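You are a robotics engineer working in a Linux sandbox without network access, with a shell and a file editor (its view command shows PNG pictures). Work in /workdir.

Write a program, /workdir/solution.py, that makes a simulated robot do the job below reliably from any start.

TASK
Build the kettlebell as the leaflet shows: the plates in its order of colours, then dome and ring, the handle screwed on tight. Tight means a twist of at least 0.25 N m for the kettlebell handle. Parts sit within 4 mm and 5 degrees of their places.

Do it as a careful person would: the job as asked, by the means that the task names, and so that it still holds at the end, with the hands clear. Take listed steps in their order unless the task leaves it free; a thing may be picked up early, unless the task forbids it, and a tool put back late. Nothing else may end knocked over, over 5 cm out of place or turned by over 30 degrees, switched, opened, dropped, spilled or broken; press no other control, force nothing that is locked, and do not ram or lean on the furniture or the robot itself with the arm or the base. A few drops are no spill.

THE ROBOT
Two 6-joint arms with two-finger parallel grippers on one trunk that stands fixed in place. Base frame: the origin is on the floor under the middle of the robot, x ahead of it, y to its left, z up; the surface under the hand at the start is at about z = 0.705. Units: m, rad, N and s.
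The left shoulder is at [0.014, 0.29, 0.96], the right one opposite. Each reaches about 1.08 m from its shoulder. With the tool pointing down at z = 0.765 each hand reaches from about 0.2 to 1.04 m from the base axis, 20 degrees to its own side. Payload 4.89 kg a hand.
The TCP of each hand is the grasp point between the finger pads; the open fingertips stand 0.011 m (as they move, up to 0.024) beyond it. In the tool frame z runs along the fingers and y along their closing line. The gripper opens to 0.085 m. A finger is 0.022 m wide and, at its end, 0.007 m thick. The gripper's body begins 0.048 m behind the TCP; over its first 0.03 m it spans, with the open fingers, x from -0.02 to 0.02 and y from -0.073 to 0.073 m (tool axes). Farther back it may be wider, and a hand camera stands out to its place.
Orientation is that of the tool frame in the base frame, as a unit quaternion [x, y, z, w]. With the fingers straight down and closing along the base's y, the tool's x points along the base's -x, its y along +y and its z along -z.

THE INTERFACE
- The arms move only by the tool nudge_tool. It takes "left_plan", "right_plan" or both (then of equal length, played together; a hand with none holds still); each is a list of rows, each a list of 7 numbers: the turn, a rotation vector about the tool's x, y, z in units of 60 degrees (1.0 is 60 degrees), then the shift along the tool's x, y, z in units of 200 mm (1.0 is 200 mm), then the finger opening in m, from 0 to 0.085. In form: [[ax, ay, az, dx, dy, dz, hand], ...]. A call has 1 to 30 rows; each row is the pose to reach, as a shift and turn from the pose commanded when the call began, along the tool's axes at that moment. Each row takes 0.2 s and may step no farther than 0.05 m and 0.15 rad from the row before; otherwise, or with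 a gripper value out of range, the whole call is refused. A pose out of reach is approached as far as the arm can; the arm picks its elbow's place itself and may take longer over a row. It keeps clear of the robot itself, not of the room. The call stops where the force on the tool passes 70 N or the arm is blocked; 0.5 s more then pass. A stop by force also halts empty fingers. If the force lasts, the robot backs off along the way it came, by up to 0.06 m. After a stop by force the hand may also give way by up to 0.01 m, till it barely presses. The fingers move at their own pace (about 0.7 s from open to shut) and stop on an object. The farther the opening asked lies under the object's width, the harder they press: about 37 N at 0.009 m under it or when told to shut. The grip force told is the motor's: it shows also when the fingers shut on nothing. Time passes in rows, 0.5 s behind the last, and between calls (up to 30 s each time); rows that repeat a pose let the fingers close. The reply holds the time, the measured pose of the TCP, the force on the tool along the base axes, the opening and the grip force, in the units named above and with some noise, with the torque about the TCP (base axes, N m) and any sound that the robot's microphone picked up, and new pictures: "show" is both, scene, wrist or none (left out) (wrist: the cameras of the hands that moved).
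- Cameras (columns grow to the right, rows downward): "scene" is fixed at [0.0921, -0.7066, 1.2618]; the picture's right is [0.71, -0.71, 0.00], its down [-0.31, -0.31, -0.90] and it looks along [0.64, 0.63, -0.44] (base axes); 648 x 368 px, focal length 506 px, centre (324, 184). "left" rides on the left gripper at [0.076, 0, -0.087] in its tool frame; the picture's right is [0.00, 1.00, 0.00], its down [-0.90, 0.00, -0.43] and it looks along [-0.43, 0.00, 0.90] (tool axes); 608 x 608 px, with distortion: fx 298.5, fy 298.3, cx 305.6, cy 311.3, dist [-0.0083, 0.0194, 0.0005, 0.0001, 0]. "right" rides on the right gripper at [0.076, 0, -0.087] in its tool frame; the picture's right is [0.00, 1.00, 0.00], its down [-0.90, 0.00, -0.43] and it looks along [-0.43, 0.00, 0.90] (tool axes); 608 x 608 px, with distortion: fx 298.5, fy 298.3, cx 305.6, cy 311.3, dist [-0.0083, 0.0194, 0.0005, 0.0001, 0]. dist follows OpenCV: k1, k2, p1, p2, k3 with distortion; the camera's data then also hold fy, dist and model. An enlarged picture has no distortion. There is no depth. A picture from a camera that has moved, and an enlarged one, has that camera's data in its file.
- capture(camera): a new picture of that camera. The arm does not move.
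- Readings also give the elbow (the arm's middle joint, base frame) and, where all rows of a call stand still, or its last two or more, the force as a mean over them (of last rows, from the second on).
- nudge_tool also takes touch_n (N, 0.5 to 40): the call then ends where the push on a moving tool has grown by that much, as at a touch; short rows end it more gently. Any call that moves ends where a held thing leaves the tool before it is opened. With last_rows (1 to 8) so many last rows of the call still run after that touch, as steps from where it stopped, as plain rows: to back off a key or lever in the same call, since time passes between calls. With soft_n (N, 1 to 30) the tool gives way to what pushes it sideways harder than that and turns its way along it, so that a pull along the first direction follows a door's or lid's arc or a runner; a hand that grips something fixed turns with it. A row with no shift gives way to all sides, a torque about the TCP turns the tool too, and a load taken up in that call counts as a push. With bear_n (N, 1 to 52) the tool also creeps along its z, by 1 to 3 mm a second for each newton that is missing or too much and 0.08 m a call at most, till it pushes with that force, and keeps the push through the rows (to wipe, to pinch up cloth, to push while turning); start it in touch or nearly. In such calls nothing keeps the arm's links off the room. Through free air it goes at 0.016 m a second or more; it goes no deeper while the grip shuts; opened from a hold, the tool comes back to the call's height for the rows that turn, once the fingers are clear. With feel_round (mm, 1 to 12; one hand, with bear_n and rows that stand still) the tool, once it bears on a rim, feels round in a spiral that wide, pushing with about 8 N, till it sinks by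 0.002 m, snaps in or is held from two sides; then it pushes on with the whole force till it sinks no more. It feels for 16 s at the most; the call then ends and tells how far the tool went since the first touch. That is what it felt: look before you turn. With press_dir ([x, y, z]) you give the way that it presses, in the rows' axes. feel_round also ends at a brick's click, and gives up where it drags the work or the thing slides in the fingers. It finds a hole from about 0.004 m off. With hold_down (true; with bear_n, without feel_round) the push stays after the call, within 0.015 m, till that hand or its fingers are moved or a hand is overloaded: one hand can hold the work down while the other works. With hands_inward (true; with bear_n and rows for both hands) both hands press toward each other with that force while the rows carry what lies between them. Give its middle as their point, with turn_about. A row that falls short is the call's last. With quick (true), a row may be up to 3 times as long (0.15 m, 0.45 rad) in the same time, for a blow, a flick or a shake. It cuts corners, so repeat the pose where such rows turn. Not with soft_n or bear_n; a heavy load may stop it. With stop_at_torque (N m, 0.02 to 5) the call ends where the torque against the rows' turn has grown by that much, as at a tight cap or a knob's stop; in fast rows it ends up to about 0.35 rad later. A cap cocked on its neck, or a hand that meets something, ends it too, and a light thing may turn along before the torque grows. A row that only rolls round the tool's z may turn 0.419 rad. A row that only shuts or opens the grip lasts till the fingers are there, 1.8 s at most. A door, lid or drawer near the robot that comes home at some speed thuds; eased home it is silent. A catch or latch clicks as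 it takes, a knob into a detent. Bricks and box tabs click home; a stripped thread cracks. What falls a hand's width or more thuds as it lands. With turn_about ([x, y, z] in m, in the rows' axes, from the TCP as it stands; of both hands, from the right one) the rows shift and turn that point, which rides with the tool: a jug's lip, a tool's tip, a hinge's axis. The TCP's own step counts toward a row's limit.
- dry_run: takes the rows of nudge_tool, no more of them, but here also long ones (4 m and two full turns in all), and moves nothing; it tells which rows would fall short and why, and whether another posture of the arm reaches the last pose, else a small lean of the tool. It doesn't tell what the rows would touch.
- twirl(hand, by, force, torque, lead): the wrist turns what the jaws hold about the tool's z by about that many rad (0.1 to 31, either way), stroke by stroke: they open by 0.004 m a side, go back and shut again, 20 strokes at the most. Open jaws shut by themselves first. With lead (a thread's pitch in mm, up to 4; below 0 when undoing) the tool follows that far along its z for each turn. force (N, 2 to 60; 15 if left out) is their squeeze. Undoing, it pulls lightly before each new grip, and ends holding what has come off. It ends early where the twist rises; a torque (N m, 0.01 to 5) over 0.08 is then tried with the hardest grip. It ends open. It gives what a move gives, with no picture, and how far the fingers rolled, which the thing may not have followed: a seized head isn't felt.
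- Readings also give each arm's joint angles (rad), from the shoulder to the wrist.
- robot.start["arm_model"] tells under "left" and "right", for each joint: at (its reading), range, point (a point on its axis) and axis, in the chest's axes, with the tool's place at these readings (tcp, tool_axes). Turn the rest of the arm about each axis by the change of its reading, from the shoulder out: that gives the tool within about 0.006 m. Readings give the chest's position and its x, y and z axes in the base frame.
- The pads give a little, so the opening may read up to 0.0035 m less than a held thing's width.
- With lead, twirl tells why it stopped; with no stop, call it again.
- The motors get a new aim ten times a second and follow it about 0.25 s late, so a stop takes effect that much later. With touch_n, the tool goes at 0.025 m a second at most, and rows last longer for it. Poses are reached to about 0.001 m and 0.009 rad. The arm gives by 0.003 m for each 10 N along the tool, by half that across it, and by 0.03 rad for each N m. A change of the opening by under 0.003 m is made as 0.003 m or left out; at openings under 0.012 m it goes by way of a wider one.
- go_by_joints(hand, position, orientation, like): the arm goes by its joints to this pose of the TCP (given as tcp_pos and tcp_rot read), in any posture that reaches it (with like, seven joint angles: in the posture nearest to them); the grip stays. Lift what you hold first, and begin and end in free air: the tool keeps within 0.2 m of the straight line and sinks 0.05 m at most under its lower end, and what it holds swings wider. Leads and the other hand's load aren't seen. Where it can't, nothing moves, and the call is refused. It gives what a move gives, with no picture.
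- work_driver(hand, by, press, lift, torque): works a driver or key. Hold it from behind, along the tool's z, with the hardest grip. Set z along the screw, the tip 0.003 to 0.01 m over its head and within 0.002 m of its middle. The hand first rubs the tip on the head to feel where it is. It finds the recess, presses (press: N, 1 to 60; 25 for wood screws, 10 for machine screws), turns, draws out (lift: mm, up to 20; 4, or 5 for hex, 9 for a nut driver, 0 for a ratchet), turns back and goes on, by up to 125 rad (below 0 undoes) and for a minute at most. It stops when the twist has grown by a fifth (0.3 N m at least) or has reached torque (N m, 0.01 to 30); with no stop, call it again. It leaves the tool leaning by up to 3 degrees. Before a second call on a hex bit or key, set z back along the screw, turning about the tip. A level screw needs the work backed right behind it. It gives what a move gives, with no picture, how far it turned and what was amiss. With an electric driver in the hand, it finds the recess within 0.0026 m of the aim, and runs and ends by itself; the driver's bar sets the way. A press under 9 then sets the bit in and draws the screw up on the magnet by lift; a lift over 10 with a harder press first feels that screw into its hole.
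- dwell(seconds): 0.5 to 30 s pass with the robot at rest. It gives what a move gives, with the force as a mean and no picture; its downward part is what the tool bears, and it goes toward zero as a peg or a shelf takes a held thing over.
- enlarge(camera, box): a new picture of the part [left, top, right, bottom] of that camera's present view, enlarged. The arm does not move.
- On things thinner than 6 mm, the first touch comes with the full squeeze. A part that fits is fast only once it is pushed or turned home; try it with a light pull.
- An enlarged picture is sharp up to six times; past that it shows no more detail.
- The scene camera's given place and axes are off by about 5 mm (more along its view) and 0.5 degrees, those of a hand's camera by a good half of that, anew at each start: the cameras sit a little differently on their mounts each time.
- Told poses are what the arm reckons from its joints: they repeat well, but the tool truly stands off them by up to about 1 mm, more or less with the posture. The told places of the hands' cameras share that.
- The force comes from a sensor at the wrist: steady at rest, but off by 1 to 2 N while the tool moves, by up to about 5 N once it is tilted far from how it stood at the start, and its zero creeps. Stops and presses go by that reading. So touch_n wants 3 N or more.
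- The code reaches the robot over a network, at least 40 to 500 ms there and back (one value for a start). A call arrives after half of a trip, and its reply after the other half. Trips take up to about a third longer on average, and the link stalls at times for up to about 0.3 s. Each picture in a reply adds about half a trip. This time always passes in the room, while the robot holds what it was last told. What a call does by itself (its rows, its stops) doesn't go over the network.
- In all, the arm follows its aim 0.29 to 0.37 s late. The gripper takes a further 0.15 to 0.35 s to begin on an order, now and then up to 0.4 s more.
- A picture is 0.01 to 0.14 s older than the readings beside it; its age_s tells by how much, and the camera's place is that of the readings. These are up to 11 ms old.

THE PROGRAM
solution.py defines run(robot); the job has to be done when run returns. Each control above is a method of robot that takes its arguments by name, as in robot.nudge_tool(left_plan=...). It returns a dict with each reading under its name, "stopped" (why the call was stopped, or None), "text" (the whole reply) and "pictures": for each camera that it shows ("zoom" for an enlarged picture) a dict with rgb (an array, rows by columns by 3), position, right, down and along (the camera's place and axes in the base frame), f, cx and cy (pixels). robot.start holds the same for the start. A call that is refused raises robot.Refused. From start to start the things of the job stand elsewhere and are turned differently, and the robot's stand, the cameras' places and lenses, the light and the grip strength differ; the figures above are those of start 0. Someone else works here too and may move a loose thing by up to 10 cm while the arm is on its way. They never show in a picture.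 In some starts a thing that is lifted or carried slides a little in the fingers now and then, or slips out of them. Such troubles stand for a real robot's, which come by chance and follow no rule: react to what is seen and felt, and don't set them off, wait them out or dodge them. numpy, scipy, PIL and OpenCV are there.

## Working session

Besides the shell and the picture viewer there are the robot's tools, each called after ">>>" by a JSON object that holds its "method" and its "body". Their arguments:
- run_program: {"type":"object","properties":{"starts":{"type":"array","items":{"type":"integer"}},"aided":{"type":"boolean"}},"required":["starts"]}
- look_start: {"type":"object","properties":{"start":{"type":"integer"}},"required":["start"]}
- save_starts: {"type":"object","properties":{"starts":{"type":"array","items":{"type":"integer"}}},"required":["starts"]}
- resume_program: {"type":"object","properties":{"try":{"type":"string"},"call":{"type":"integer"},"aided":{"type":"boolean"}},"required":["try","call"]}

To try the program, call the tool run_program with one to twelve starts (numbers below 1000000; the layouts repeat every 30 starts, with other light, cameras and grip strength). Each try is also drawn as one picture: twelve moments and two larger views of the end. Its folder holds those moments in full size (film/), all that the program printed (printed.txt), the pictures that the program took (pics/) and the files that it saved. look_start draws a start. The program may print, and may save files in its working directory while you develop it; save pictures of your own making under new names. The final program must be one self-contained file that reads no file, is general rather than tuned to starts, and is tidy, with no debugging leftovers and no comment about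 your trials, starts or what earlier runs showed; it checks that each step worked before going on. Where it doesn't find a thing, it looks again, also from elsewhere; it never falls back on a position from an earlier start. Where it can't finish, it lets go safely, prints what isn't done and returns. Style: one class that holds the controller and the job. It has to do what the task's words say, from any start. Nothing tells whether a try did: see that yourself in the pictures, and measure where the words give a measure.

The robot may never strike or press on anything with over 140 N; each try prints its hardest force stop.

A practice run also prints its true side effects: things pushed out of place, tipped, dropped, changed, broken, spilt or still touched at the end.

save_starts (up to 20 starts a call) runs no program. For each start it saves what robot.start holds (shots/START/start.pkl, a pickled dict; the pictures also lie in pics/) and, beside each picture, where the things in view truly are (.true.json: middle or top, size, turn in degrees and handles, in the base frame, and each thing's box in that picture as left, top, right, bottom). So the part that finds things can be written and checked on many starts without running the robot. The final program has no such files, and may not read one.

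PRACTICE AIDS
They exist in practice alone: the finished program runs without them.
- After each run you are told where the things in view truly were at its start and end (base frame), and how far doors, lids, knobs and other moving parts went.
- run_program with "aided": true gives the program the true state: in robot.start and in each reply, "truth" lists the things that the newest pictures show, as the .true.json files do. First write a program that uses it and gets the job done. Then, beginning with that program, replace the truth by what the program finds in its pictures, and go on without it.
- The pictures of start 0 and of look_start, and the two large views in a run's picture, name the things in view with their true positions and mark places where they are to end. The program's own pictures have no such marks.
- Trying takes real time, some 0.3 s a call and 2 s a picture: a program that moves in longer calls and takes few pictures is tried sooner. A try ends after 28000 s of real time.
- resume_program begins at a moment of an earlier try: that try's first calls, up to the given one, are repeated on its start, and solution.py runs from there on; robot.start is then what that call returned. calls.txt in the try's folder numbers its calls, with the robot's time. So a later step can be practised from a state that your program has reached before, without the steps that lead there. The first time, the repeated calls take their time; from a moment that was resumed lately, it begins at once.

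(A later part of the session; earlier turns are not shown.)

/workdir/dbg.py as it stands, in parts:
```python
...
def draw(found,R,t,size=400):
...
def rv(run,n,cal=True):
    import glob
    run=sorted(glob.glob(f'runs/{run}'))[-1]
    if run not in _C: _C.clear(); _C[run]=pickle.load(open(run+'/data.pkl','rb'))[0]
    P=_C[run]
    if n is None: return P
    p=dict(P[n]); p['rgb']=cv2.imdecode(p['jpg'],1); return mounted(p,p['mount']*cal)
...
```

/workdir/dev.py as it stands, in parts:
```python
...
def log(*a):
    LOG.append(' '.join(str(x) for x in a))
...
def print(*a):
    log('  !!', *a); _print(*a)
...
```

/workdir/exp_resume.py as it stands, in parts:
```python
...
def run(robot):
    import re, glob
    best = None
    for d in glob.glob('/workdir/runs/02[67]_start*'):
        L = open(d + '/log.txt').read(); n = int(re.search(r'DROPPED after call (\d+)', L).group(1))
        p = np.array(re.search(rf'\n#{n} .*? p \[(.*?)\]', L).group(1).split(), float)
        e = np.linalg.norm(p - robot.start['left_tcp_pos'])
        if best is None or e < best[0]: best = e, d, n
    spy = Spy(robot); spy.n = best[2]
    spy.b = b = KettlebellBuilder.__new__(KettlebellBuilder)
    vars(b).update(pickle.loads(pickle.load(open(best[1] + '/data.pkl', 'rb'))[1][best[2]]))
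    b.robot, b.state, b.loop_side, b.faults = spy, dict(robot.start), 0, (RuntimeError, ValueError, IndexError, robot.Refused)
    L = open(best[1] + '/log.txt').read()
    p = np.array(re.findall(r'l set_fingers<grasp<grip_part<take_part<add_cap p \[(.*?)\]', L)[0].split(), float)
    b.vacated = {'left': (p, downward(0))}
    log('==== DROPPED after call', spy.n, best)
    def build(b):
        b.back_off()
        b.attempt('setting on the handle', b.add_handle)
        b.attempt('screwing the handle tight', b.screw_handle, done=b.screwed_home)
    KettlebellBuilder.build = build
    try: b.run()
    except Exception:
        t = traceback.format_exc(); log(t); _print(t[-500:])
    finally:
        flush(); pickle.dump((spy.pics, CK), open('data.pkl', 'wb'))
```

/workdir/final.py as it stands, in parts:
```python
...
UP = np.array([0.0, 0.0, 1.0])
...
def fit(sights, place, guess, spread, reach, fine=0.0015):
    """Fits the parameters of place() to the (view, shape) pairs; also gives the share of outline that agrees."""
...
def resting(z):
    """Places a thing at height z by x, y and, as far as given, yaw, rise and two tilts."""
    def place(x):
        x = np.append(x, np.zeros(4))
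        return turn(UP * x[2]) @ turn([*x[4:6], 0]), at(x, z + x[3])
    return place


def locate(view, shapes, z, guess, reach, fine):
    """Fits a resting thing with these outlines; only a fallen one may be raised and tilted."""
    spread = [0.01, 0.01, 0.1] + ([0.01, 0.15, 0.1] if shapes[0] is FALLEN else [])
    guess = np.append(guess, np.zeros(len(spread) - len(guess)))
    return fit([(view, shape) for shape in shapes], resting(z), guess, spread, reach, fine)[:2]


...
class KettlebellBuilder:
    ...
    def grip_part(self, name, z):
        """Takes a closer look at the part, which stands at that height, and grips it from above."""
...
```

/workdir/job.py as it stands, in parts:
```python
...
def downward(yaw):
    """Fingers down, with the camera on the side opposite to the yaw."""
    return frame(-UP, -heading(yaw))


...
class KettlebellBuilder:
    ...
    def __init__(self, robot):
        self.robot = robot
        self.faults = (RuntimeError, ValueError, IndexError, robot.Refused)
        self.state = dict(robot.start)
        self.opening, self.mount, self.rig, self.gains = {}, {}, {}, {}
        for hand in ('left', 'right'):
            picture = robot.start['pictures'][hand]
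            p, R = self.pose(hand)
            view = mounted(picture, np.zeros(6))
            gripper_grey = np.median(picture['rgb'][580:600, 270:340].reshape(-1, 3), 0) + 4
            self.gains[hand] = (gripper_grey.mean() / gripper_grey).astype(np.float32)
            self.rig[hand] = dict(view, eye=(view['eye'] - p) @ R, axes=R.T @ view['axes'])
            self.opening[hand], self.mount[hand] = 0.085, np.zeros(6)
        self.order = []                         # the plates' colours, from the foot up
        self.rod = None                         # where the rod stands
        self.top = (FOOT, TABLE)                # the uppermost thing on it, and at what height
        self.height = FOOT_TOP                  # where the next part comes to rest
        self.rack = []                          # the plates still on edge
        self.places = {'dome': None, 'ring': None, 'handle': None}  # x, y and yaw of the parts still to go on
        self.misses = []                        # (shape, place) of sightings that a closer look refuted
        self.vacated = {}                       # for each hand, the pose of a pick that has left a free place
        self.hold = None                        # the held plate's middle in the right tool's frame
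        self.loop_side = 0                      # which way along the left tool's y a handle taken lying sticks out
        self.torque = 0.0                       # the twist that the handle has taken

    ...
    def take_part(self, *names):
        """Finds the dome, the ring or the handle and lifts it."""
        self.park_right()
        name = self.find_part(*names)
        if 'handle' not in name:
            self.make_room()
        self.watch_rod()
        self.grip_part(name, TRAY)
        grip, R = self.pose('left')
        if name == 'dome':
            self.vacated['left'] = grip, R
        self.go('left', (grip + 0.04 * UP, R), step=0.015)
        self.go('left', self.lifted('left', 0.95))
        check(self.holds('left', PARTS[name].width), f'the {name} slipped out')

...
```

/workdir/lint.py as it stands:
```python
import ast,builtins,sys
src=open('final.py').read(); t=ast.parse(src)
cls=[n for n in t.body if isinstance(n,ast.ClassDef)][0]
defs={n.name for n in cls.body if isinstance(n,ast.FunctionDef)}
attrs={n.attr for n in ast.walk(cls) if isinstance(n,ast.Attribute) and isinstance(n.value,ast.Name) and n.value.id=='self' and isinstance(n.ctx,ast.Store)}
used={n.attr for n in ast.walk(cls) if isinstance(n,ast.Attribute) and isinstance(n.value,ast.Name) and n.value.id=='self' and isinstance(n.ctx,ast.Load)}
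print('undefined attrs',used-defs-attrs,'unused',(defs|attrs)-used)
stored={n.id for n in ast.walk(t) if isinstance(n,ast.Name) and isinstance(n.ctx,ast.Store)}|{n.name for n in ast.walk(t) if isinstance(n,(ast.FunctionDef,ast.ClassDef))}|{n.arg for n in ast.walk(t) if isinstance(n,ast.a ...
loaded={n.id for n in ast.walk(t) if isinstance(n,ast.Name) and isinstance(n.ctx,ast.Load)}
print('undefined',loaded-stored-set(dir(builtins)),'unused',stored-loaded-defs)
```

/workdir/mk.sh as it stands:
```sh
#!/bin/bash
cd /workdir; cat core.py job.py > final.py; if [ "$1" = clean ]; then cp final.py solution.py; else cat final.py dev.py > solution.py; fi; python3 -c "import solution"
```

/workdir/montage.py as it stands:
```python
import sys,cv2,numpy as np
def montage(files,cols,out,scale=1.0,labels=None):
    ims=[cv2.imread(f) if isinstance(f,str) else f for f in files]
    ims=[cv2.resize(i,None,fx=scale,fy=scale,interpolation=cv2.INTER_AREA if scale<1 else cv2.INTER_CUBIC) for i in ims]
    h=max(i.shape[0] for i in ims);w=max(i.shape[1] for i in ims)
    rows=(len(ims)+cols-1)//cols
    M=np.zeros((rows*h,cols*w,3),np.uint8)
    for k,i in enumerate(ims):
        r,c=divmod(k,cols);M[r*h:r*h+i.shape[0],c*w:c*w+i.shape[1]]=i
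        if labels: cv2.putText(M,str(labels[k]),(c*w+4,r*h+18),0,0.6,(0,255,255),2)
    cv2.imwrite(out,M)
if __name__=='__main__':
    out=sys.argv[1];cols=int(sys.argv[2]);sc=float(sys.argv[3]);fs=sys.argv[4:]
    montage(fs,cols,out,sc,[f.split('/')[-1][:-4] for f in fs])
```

```bash
cd /workdir; grep -n "set_down" runs/042_start9/log.txt | cut -c1-160; awk '/back_off<set_down/{f=1} f' runs/042_start9/log.txt | cut -c1-190 | head -64
```

```text
82:#257 [620] l travel<set_down<add_handle p [0.7998 0.4027 0.8697] F [ 0.2 -0.6 -0.1] M [ 0.12  0.06 -0.01] op 0.0237 q6 -0.164 
83:#258 [621] l travel<set_down<add_handle p [0.7998 0.4027 0.8697] F [ 0.2 -0.6  0.2] M [ 0.11  0.06 -0.02] op 0.0237 q6 -0.164 
84:#259 [625] l set_down<add_handle p [0.8005 0.4024 0.8116] F [ 1.2 -1.   0.2] M [0.06 0.1  0.  ] op 0.0237 q6 -0.155 >> stopped in row 4 (left hand): the forc
85:#260 [627] l set_fingers<set_down<add_handle p [0.7997 0.4023 0.8101] F [ 0.6 -1.   0.2] M [ 0.    0.06 -0.02] op 0.0333 q6 -0.155 
86:#261 [631] l back_off<set_down<add_handle p [0.801  0.4022 1.03  ] F [ 0.5 -0.3 -0.2] M [ 0.05  0.08 -0.02] op 0.0333 q6 -0.155 
#261 [631] l back_off<set_down<add_handle p [0.801  0.4022 1.03  ] F [ 0.5 -0.3 -0.2] M [ 0.05  0.08 -0.02] op 0.0333 q6 -0.155 
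#262 [633] r travel<park_right<take_part<add_handle p [ 0.5    -0.3005  1.0002] F [-0.5  0.6 -3.5] M [ 0.02 -0.42 -0.17] op 0.0507 q6 -0.017 
#263 [636] l travel<survey<survey_parts<find_part<take_part<add_handle p [0.6754 0.3012 1.1551] F [ 0.  -0.2  0.4] M [ 0.05 -0.01  0.  ] op 0.0328 q6 -0.028 
#264 capture left survey<survey_parts<find_part<take_part<add_handle TRUTH handle[0.811, 0.391, 0.767] y0 t0
     search dark [(0.77, [0.808, 0.384]), (0.6, [0.796, 0.384])]
     fit spot dark [0.8081 0.3849 0.0539] q=0.55
     fit spot dark [0.8082 0.3849 0.0543] q=0.56
     fit spot dark [0.8079 0.3726 2.8896] q=0.26
     fit spot dark [0.5682 0.1312 1.5701] q=0.47
     fit spot dark [0.5682 0.0899 1.5718] q=0.47
     fit spot dark [0.8375 0.3839 0.194 ] q=0.37
     search dark grey [(0.49, [0.864, 0.032]), (0.47, [0.756, 0.012])]
     fit spot dark grey [ 0.8543  0.0373 -0.2907  0.0065 -0.0642  0.0417] q=0.27
     fit spot dark grey [ 0.7626  0.0029  1.0149 -0.0142 -0.0465  0.0567] q=0.29
     fit spot dark grey [ 0.7582  0.0434  0.7665 -0.0198 -0.004   0.1905] q=0.31
     fit spot dark grey [ 0.7596 -0.016   1.0928 -0.0246  0.0159  0.1927] q=0.32
     fit spot dark grey [ 0.7848  0.0493  0.3871 -0.0321  0.0265 -0.0077] q=0.27
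     fit spot dark grey [ 0.7516  0.0634  0.643  -0.008   0.1362 -0.1867] q=0.27
#265 [654] l travel<view_rod<watch_rod<take_part<add_handle p [0.7915 0.0758 1.0315] F [ 0.1 -0.4 -0.5] M [ 0.06  0.02 -0.03] op 0.0328 q6 1.796 
#266 enlarge left view_rod<watch_rod<take_part<add_handle 
     fit top_seen orange [0.7928 0.0156] q=1.00
     search pale [(1.0, [0.7924, 0.015])]
     fit tip_seen pale [0.7927 0.0148] q=1.00
#267 [659] l travel<grip_part<take_part<add_handle p [0.8083 0.3853 0.9614] F [-0.1 -0.2 -0.3] M [ 0.04 -0.03 -0.01] op 0.0601 q6 -0.079 
#268 [660] l grip_part<take_part<add_handle p [0.8083 0.385  0.8797] F [ 0.7 -0.4  0.1] M [ 0.07  0.1  -0.01] op 0.0601 q6 -0.079 
#269 capture left grip_part<take_part<add_handle 
     fit grip_part dark [0.8099 0.3866 0.0569] q=0.36
  !! Trouble with setting on the handle: the handle is not where it was seen.
#270 [664] l back_off p [0.808  0.3851 1.0303] F [ 0.4 -0.4 -0.1] M [ 0.07  0.06 -0.03] op 0.0601 q6 -0.077 
==== add_handle() after call 270; rod [0.7927 0.0148 0.    ] mounts [-2.7 -1.2 -1.  -3.2 -2.3 -2.9] [ 1.2 -0.8 -0.3  1.6  1.1  0.3]
#271 [666] r travel<park_right<take_part<add_handle p [ 0.5007 -0.3004  0.9998] F [-0.2  1.4 -3.6] M [-0.02 -0.44 -0.27] op 0.0507 q6 -0.003 
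#272 [668] l travel<survey<survey_parts<find_part<take_part<add_handle p [0.6748 0.3009 1.1546] F [-0.1  0.   0.5] M [ 0.   -0.03 -0.02] op 0.0601 q6 -0.028 
#273 capture left survey<survey_parts<find_part<take_part<add_handle 
     search dark [(0.74, [0.808, 0.384]), (0.59, [0.796, 0.384])]
     fit spot dark [0.8083 0.385  0.0548] q=0.56
     fit spot dark [0.8083 0.385  0.0549] q=0.57
     fit spot dark [0.5679 0.1363 1.5669] q=0.46
     fit spot dark [0.8087 0.376  2.9475] q=0.18
     fit spot dark [0.5678 0.0903 1.5679] q=0.46
     fit spot dark [0.8381 0.3837 0.2047] q=0.35
     search dark grey [(0.5, [0.864, 0.032]), (0.48, [0.876, 0.024])]
     fit spot dark grey [ 0.8587  0.0336 -0.2846  0.0011 -0.0693  0.015 ] q=0.27
     fit spot dark grey [ 0.8711  0.0264 -0.3926 -0.0063 -0.0359  0.0038] q=0.31
     fit spot dark grey [ 0.7596 -0.0128  1.1059 -0.0219 -0.0051  0.1312] q=0.30
     fit spot dark grey [ 0.9777  0.187   1.5267 -0.0026 -0.0445 -0.048 ] q=0.25
     fit spot dark grey [ 0.7586  0.0476  0.7383 -0.0152 -0.0183  0.1746] q=0.30
     fit spot dark grey [ 0.754   0.0547  0.67   -0.0211  0.0977 -0.1616] q=0.30
#274 [686] l travel<survey<survey_parts<find_part<take_part<add_handle p [0.7555 0.1998 1.1539] F [ 0.2 -0.5  0.6] M [0.06 0.02 0.01] op 0.0601 q6 0.127 
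#275 capture left survey<survey_parts<find_part<take_part<add_handle 
     search dark [(0.67, [0.808, 0.384]), (0.54, [0.84, 0.384])]
     fit spot dark [ 0.8097  0.3857 -0.0528] q=0.37
     fit spot dark [0.84   0.3848 0.3326] q=0.26
     fit spot dark [0.7491 0.1907 2.983 ] q=0.40
     fit spot dark [0.8264 0.3748 0.4124] q=0.27
     fit spot dark [0.8089 0.3879 0.0048] q=0.51
     fit spot dark [ 0.7787 -0.041   1.3824] q=0.20
     search dark grey [(0.5, [0.832, -0.052]), (0.5, [1.068, 0.208])]
     fit spot dark grey [ 0.829  -0.0571 -0.041  -0.0139  0.024  -0.1089] q=0.24
     fit spot dark grey [ 1.0586  0.2082 -0.1636  0.0123  0.0173 -0.0278] q=0.42
     fit spot dark grey [ 0.8158  0.0589  0.1613 -0.0046 -0.0004 -0.0635] q=0.30
     fit spot dark grey [ 0.8179  0.0588  0.1243 -0.0051 -0.0105 -0.0295] q=0.29
     fit spot dark grey [ 0.8299 -0.0584  0.0655  0.0004  0.1419 -0.0696] q=0.23
     fit spot dark grey [ 0.8191  0.4616  0.3466  0.0017 -0.206  -0.0498] q=0.31
#276 [706] l travel<survey<survey_parts<find_part<take_part<add_handle p [0.5543 0.3813 1.1534] F [ 0.  -0.1  0.7] M [ 0.05 -0.02 -0.01] op 0.0601 q6 -0.216 
```

```bash
cd /workdir && python3 - <<'E'
from dbg import *
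import final as F
ims=[]
for n,g in ((269,[0.8099,0.3866,0.0569]),(264,[0.8081,0.3849,0.0539])):
    v=rv('042_start9',n)
    for tone in ('dark','dark grey'):
      for guess in (g,[0.8095,0.390,0.0]):
        x,q,found=fit([(v,dict(F.HANDLE,tone=tone))],F.resting(F.TRAY),guess,[0.01,0.01,0.1],0.008,0.002); print(n,tone,x,q)
        if tone=='dark': ims+=draw(found,*F.resting(F.TRAY)(x),600)
H=max(i.shape[0] for i in ims)
cv2.imwrite('tmp/a.png',np.hstack([np.pad(i,((0,H-i.shape[0]),(0,0),(0,0))) for i in ims]))
E
```

```text
269 dark [0.8099 0.3866 0.0569] 0.3592192
269 dark [ 0.8101  0.3894 -0.0043] 0.5681414
269 dark grey [0.8096 0.3865 0.0596] 0.36097816
269 dark grey [ 0.81    0.3893 -0.0046] 0.5383419
264 dark [0.8083 0.3849 0.056 ] 0.53199494
264 dark [0.8083 0.3849 0.0566] 0.51756835
264 dark grey [0.8072 0.3846 0.0584] 0.4558047
264 dark grey [0.8072 0.3846 0.0584] 0.45580775
```

View /workdir/tmp/a.png

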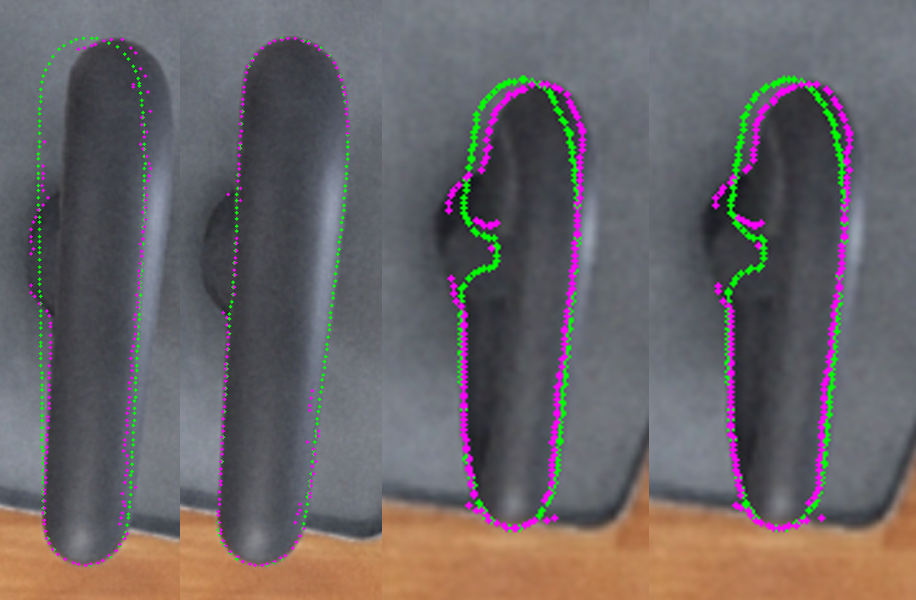

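```bash
cd /workdir && cat > t23.py <<'E'
import glob,re,time,sys
from dbg import *
import final as F
from multiprocessing import Pool
def do(run):
    try: L=open(f'runs/{run}/log.txt').read()
    except Exception: return []
    out=[]
    for m in re.finditer(r'l (?:ease<)?grip_part<take_part<(add_\w+) p \[(.*?)\].*\n#(\d+) capture left grip_part.*\n\s+fit \w+ (dark grey|dark|orange) \[(.*?)\] q=([\d.]+)',L):
        who,p,n,tone,x,q=m.groups(); n=int(n); p=np.array(p.split(),float); x=np.array(x.split(),float)
        name='fallen handle' if tone=='dark grey' else 'handle' if who=='add_handle' else 'ring' if tone=='orange' else 'dome'
        if name!='handle': out.append(f'{name:6} {run} {n} {q}'); continue
        try: v=rv(run,n)
        except Exception: continue
        g=np.array([p[0],p[1],x[2]]); side=np.array([-np.sin(x[2]),np.cos(x[2]),0])
        r=[F.locate(v,[F.HANDLE],F.TRAY,g+side*a+UP*b,0.008,0.002) for a in (0,-0.005,0.005) for b in (0,-0.06,0.06)]
        b=max(r,key=lambda f:f[1])
        out.append(f"{name:6} {run} {n} {q} best {b[1]:.2f} d {b[0]-x[:3]} all {np.round([f[1] for f in r],2)}")
    return out
runs=[d[5:] for d in sorted(glob.glob('runs/01[5-9]_*')+glob.glob('runs/02[5-7]_*')+glob.glob('runs/04[12]_*'))]
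with Pool(4) as P: o=sum(P.map(do,runs),[])
print(*[l for l in o if l.startswith('handle')],sep='\n')
for k in ('dome','ring'): print(k,sorted(l.split()[-1]+':'+l.split()[1] for l in o if l.startswith(k))[:8])
E
time python3 t23.py
```

```text
handle 016_start18 221 0.86 best 0.86 d [-0.     -0.      0.0001] all [0.86 0.86 0.86 0.86 0.86 0.86 0.86 0.86 0.86]
handle 016_start25 223 0.86 best 0.86 d [-0. -0. -0.] all [0.86 0.86 0.86 0.86 0.86 0.86 0.86 0.86 0.86]
handle 017_start0 238 0.79 best 0.79 d [0. 0. 0.] all [0.79 0.79 0.79 0.79 0.79 0.79 0.79 0.79 0.79]
handle 017_start1 227 0.86 best 0.86 d [0. 0. 0.] all [0.86 0.86 0.86 0.86 0.86 0.86 0.86 0.86 0.86]
handle 017_start10 219 0.87 best 0.87 d [ 0. -0.  0.] all [0.87 0.87 0.87 0.87 0.87 0.87 0.87 0.87 0.87]
handle 017_start12 218 0.76 best 0.76 d [-0.  0.  0.] all [0.76 0.76 0.76 0.76 0.76 0.76 0.76 0.76 0.76]
handle 017_start14 220 0.85 best 0.85 d [-0.  0.  0.] all [0.85 0.85 0.85 0.85 0.85 0.85 0.85 0.85 0.85]
handle 017_start16 223 0.84 best 0.84 d [-0.  0.  0.] all [0.84 0.84 0.84 0.84 0.84 0.84 0.84 0.84 0.84]
handle 017_start22 233 0.84 best 0.84 d [0. 0. 0.] all [0.84 0.84 0.84 0.84 0.84 0.84 0.84 0.84 0.84]
handle 017_start4 215 0.86 best 0.86 d [ 0. -0. -0.] all [0.86 0.86 0.86 0.86 0.86 0.86 0.86 0.86 0.86]
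handle 017_start6 215 0.87 best 0.87 d [-0. -0.  0.] all [0.87 0.87 0.87 0.87 0.87 0.87 0.87 0.87 0.87]
handle 017_start7 257 0.87 best 0.87 d [0. 0. 0.] all [0.87 0.87 0.87 0.87 0.87 0.87 0.87 0.87 0.87]
handle 017_start8 213 0.86 best 0.86 d [-0.  0. -0.] all [0.86 0.86 0.86 0.86 0.86 0.86 0.86 0.86 0.86]
handle 017_start9 214 0.86 best 0.86 d [-0. -0. -0.] all [0.86 0.86 0.86 0.86 0.86 0.86 0.86 0.86 0.86]
handle 018_start15 226 0.82 best 0.83 d [ 0. -0.  0.] all [0.82 0.82 0.82 0.82 0.82 0.83 0.82 0.82 0.82]
handle 018_start17 205 0.87 best 0.87 d [-0. -0.  0.] all [0.87 0.87 0.87 0.87 0.87 0.87 0.87 0.87 0.87]
handle 019_start133 210 0.78 best 0.78 d [-0. -0.  0.] all [0.78 0.78 0.78 0.78 0.78 0.78 0.78 0.78 0.78]
handle 019_start19 244 0.82 best 0.82 d [0. 0. 0.] all [0.82 0.82 0.82 0.82 0.82 0.82 0.82 0.82 0.82]
handle 019_start20 219 0.84 best 0.84 d [0. 0. 0.] all [0.84 0.84 0.84 0.84 0.84 0.84 0.84 0.84 0.84]
handle 019_start21 224 0.80 best 0.80 d [-0.  0.  0.] all [0.8 0.8 0.8 0.8 0.8 0.8 0.8 0.8 0.8]
handle 019_start21 238 0.80 best 0.80 d [-0.  0.  0.] all [0.8 0.8 0.8 0.8 0.8 0.8 0.8 0.8 0.8]
handle 019_start268 227 0.85 best 0.85 d [0. 0. 0.] all [0.85 0.85 0.85 0.85 0.85 0.85 0.85 0.85 0.85]
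handle 019_start28 225 0.87 best 0.87 d [0. 0. 0.] all [0.87 0.87 0.87 0.87 0.87 0.87 0.87 0.87 0.87]
handle 019_start341 213 0.79 best 0.79 d [0. 0. 0.] all [0.79 0.79 0.79 0.79 0.79 0.79 0.79 0.79 0.79]
handle 019_start476 217 0.85 best 0.85 d [-0. -0.  0.] all [0.85 0.85 0.85 0.85 0.85 0.85 0.85 0.85 0.85]
handle 019_start659 225 0.84 best 0.84 d [ 0. -0.  0.] all [0.84 0.84 0.84 0.84 0.84 0.84 0.84 0.84 0.84]
handle 019_start724 228 0.85 best 0.85 d [0. 0. 0.] all [0.85 0.85 0.85 0.85 0.85 0.85 0.85 0.85 0.85]
handle 019_start895 254 0.85 best 0.85 d [-0. -0. -0.] all [0.85 0.85 0.85 0.85 0.85 0.85 0.85 0.85 0.85]
handle 025_start1047 221 0.85 best 0.85 d [ 0. -0.  0.] all [0.85 0.85 0.85 0.85 0.85 0.85 0.85 0.85 0.85]
handle 025_start512 219 0.86 best 0.86 d [ 0.      0.     -0.0001] all [0.86 0.86 0.86 0.86 0.86 0.86 0.86 0.86 0.86]
handle 026_start13 236 0.81 best 0.81 d [0. 0. 0.] all [0.81 0.81 0.81 0.81 0.81 0.81 0.81 0.81 0.81]
handle 026_start13 251 0.75 best 0.75 d [0. 0. 0.] all [0.75 0.75 0.75 0.75 0.75 0.75 0.75 0.75 0.75]
handle 026_start14 230 0.86 best 0.86 d [-0.  0.  0.] all [0.86 0.86 0.86 0.86 0.86 0.86 0.86 0.86 0.86]
handle 026_start14 253 0.73 best 0.29 d [0.0056 0.0043 0.0072] all [0.26 0.21 0.27 0.24 0.24 0.25 0.22 0.21 0.29]
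handle 026_start14 267 0.72 best 0.72 d [ 0.  0. -0.] all [0.72 0.72 0.72 0.39 0.32 0.72 0.72 0.72 0.72]
handle 026_start26 214 0.85 best 0.85 d [ 0. -0. -0.] all [0.85 0.85 0.85 0.85 0.85 0.85 0.85 0.85 0.85]
handle 026_start26 229 0.84 best 0.84 d [0. 0. 0.] all [0.84 0.84 0.84 0.84 0.84 0.84 0.84 0.84 0.84]
handle 026_start6 221 0.87 best 0.87 d [0. 0. 0.] all [0.87 0.87 0.87 0.87 0.87 0.87 0.87 0.87 0.87]
handle 026_start6 245 0.75 best 0.31 d [-0.0066 -0.0002 -0.0024] all [0.26 0.26 0.3  0.26 0.27 0.26 0.3  0.31 0.3 ]
handle 027_start10 219 0.86 best 0.86 d [ 0.     -0.      0.0001] all [0.86 0.86 0.86 0.86 0.86 0.86 0.86 0.86 0.86]
handle 027_start18 221 0.87 best 0.87 d [ 0. -0. -0.] all [0.87 0.87 0.87 0.87 0.87 0.87 0.87 0.87 0.87]
handle 027_start18 244 0.75 best 0.28 d [-0.0064 -0.0064 -0.017 ] all [0.28 0.2  0.28 0.2  0.22 0.22 0.27 0.28 0.28]
handle 027_start23 230 0.85 best 0.85 d [ 0.  0. -0.] all [0.85 0.85 0.85 0.85 0.85 0.85 0.85 0.85 0.85]
handle 027_start23 254 0.71 best 0.34 d [-0.0029 -0.0104  0.0349] all [0.31 0.32 0.34 0.23 0.25 0.25 0.32 0.33 0.31]
handle 027_start3 221 0.85 best 0.85 d [0. 0. 0.] all [0.85 0.85 0.85 0.85 0.85 0.85 0.85 0.85 0.85]
handle 027_start3 246 0.60 best 0.45 d [-0.0147 -0.0002 -0.0088] all [0.31 0.31 0.31 0.25 0.25 0.33 0.44 0.45 0.33]
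handle 027_start5 228 0.76 best 0.76 d [-0.  0. -0.] all [0.76 0.76 0.76 0.76 0.76 0.76 0.76 0.76 0.76]
handle 027_start5 251 0.67 best 0.30 d [ 0.0081 -0.0016 -0.0069] all [0.3  0.29 0.3  0.19 0.19 0.3  0.3  0.3  0.3 ]
handle 027_start9 217 0.87 best 0.87 d [ 0. -0. -0.] all [0.87 0.87 0.87 0.87 0.87 0.87 0.87 0.87 0.87]
handle 027_start9 246 0.34 best 0.31 d [ 0.0047 -0.0046  0.0231] all [0.31 0.31 0.29 0.29 0.3  0.15 0.31 0.31 0.3 ]
handle 027_start9 269 0.46 best 0.26 d [ 0.0035 -0.01   -0.0598] all [0.26 0.25 0.17 0.17 0.17 0.18 0.25 0.25 0.24]
handle 041_start14 282 0.88 best 0.88 d [ 0. -0.  0.] all [0.88 0.88 0.88 0.88 0.88 0.88 0.88 0.88 0.88]
handle 042_start9 269 0.36 best 0.57 d [ 0.0002  0.0028 -0.0612] all [0.36 0.36 0.36 0.36 0.36 0.36 0.57 0.57 0.57]
dome ['0.62:017_start16', '0.64:027_start9', '0.67:017_start0', '0.69:017_start7', '0.70:019_start21', '0.71:017_start9', '0.75:019_start476', '0.76:019_start659']
ring ['0.70:019_start268', '0.71:019_start895', '0.72:016_start25', '0.72:019_start895', '0.73:017_start0', '0.73:017_start7', '0.74:017_start1', '0.76:019_start724']
real	0m16.538s
user	0m27.242s
sys	0m2.441s
```

```bash
cd /workdir && python3 - <<'E'
s=open('job.py').read()
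a="self.vacated['left'] = grip, R"; assert s.count(a)==1
s=s.replace(a,"self.vacated['left'] = grip, downward(-np.pi / 2)")
s=s.replace("# for each hand, the pose of a pick that has left a free place","# for each hand, a pose at the place that a pick has left free")
open('job.py','w').write(s)
e=open('exp_resume.py').read().replace("(p, downward(0))","(p, downward(-np.pi/2))"); open('exp_resume.py','w').write(e)
E
cp job.py job_v7.py; cp core.py core_v4.py; ./mk.sh && python3 lint.py; awk 'length>120' final.py; cat exp_resume.py >> solution.py
```

```text
undefined attrs set() unused {'__init__', 'run'}
undefined set() unused {'_'}
```

>>> {"method": "resume_program", "body": {"try": "027_start9", "call": 223, "aided": true}}

```text
start 9: the program ran to its end; ended at 848 s after 111 calls; force stops 0; side effects: none; picture: runs/043_start9/film.png
truly, at the start (base frame, m): kettlebell foot middle [0.794, 0.017, 0.802], turned -97.0 degrees; weight plate middle [0.802, -0.158, 0.778], turned -90.0 degrees; weight plate middle [0.802, -0.197, 0.764], turned -90.0 degrees; weight plate middle [0.802, -0.236, 0.781], turned -90.0 degrees; weight plate middle [0.802, -0.275, 0.772], turned -90.0 degrees; weight plate middle [0.802, -0.314, 0.764], turned -90.0 degrees; weight plate middle [0.802, -0.353, 0.778], turned -90.0 degrees; weight plate middle [0.802, -0.392, 0.772], turned -90.0 degrees; kettlebell dome middle [0.8, 0.405, 0.724], turned -100.0 degrees; lock ring middle [0.746, 0.267, 0.715], turned -100.0 degrees; kettlebell handle middle [0.845, 0.28, 0.767], turned -100.0 degrees; plate tray middle [0.802, -0.275, 0.725], turned -90.0 degrees; handle tray middle [0.812, 0.326, 0.716], turned -100.0 degrees
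truly, at the end (base frame, m): kettlebell foot middle [0.794, 0.016, 0.802], turned -98.0 degrees; weight plate middle [0.795, 0.017, 0.799], turned -88.0 degrees; weight plate middle [0.793, 0.017, 0.831], turned -86.0 degrees; weight plate middle [0.794, 0.017, 0.783], turned -84.0 degrees; weight plate middle [0.793, 0.017, 0.815], turned -83.0 degrees; weight plate middle [0.794, 0.016, 0.735], turned -87.0 degrees; weight plate middle [0.794, 0.017, 0.767], turned -91.0 degrees; weight plate middle [0.793, 0.017, 0.751], turned -85.0 degrees; kettlebell dome middle [0.794, 0.017, 0.854], turned 9.0 degrees; lock ring middle [0.794, 0.017, 0.875], turned -31.0 degrees; kettlebell handle middle [0.794, 0.016, 0.94], turned 79.0 degrees; plate tray middle [0.802, -0.275, 0.725], turned -90.0 degrees
The kettlebell is built; its handle took a twist of 0.53 N m.
```

```bash
cd /workdir && ./mk.sh clean && cmp final.py solution.py && wc solution.py && grep -n "#" solution.py | cut -c1-140 && grep -n "open(\|pickle\|truth\|import " solution.py; python3 -m pyflakes solution.py 2>&1 | head
```

```text
 1054  6436 52840 solution.py
15:# ---------------------------------------------------------------- geometry
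56:# ---------------------------------------------------------------- vision
101:            # An overexposed red may be brighter than it reads: it is raised as far as the hue asks.
225:# ---------------------------------------------------------------- the kit
244:# What the left hand takes from above. shapes, held: its outlines on the table and in the hand; width: where it is
245:# gripped; rise: the TCP over its underside; play: the lean at which it still goes on the rod.
252:# The arms' room for these grips, and the twist (N m) that the handle is tightened to.
334:        self.order = []                         # the plates' colours, from the foot up
335:        self.rod = None                         # where the rod stands
336:        self.top = (FOOT, TABLE)                # the uppermost thing on it, and at what height
337:        self.height = FOOT_TOP                  # where the next part comes to rest
338:        self.rack = []                          # the plates still on edge
339:        self.places = {'dome': None, 'ring': None, 'handle': None}  # x, y and yaw of the parts still to go on
340:        self.misses = []                        # (shape, place) of sightings that a closer look refuted
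341:        self.vacated = {}                       # for each hand, a pose at the place that a pick has left free
342:        self.hold = None                        # the held plate's middle in the right tool's frame
343:        self.loop_side = 0                      # which way along the left tool's y a handle taken lying sticks out
344:        self.torque = 0.0                       # the twist that the handle has taken
346:    # ------------------------------------------------------------ moving
449:    # ------------------------------------------------------------ looking
597:    # ------------------------------------------------------------ getting ready
713:    # ------------------------------------------------------------ plates
799:    # ------------------------------------------------------------ dome, ring and handle
981:    # ------------------------------------------------------------ the job
2:from itertools import product
3:from types import SimpleNamespace as Record
5:import cv2
6:import numpy as np
7:from scipy.ndimage import gaussian_filter1d, map_coordinates
8:from scipy.optimize import least_squares
9:from scipy.spatial.transform import Rotation
python3.13: No module named pyflakes
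```

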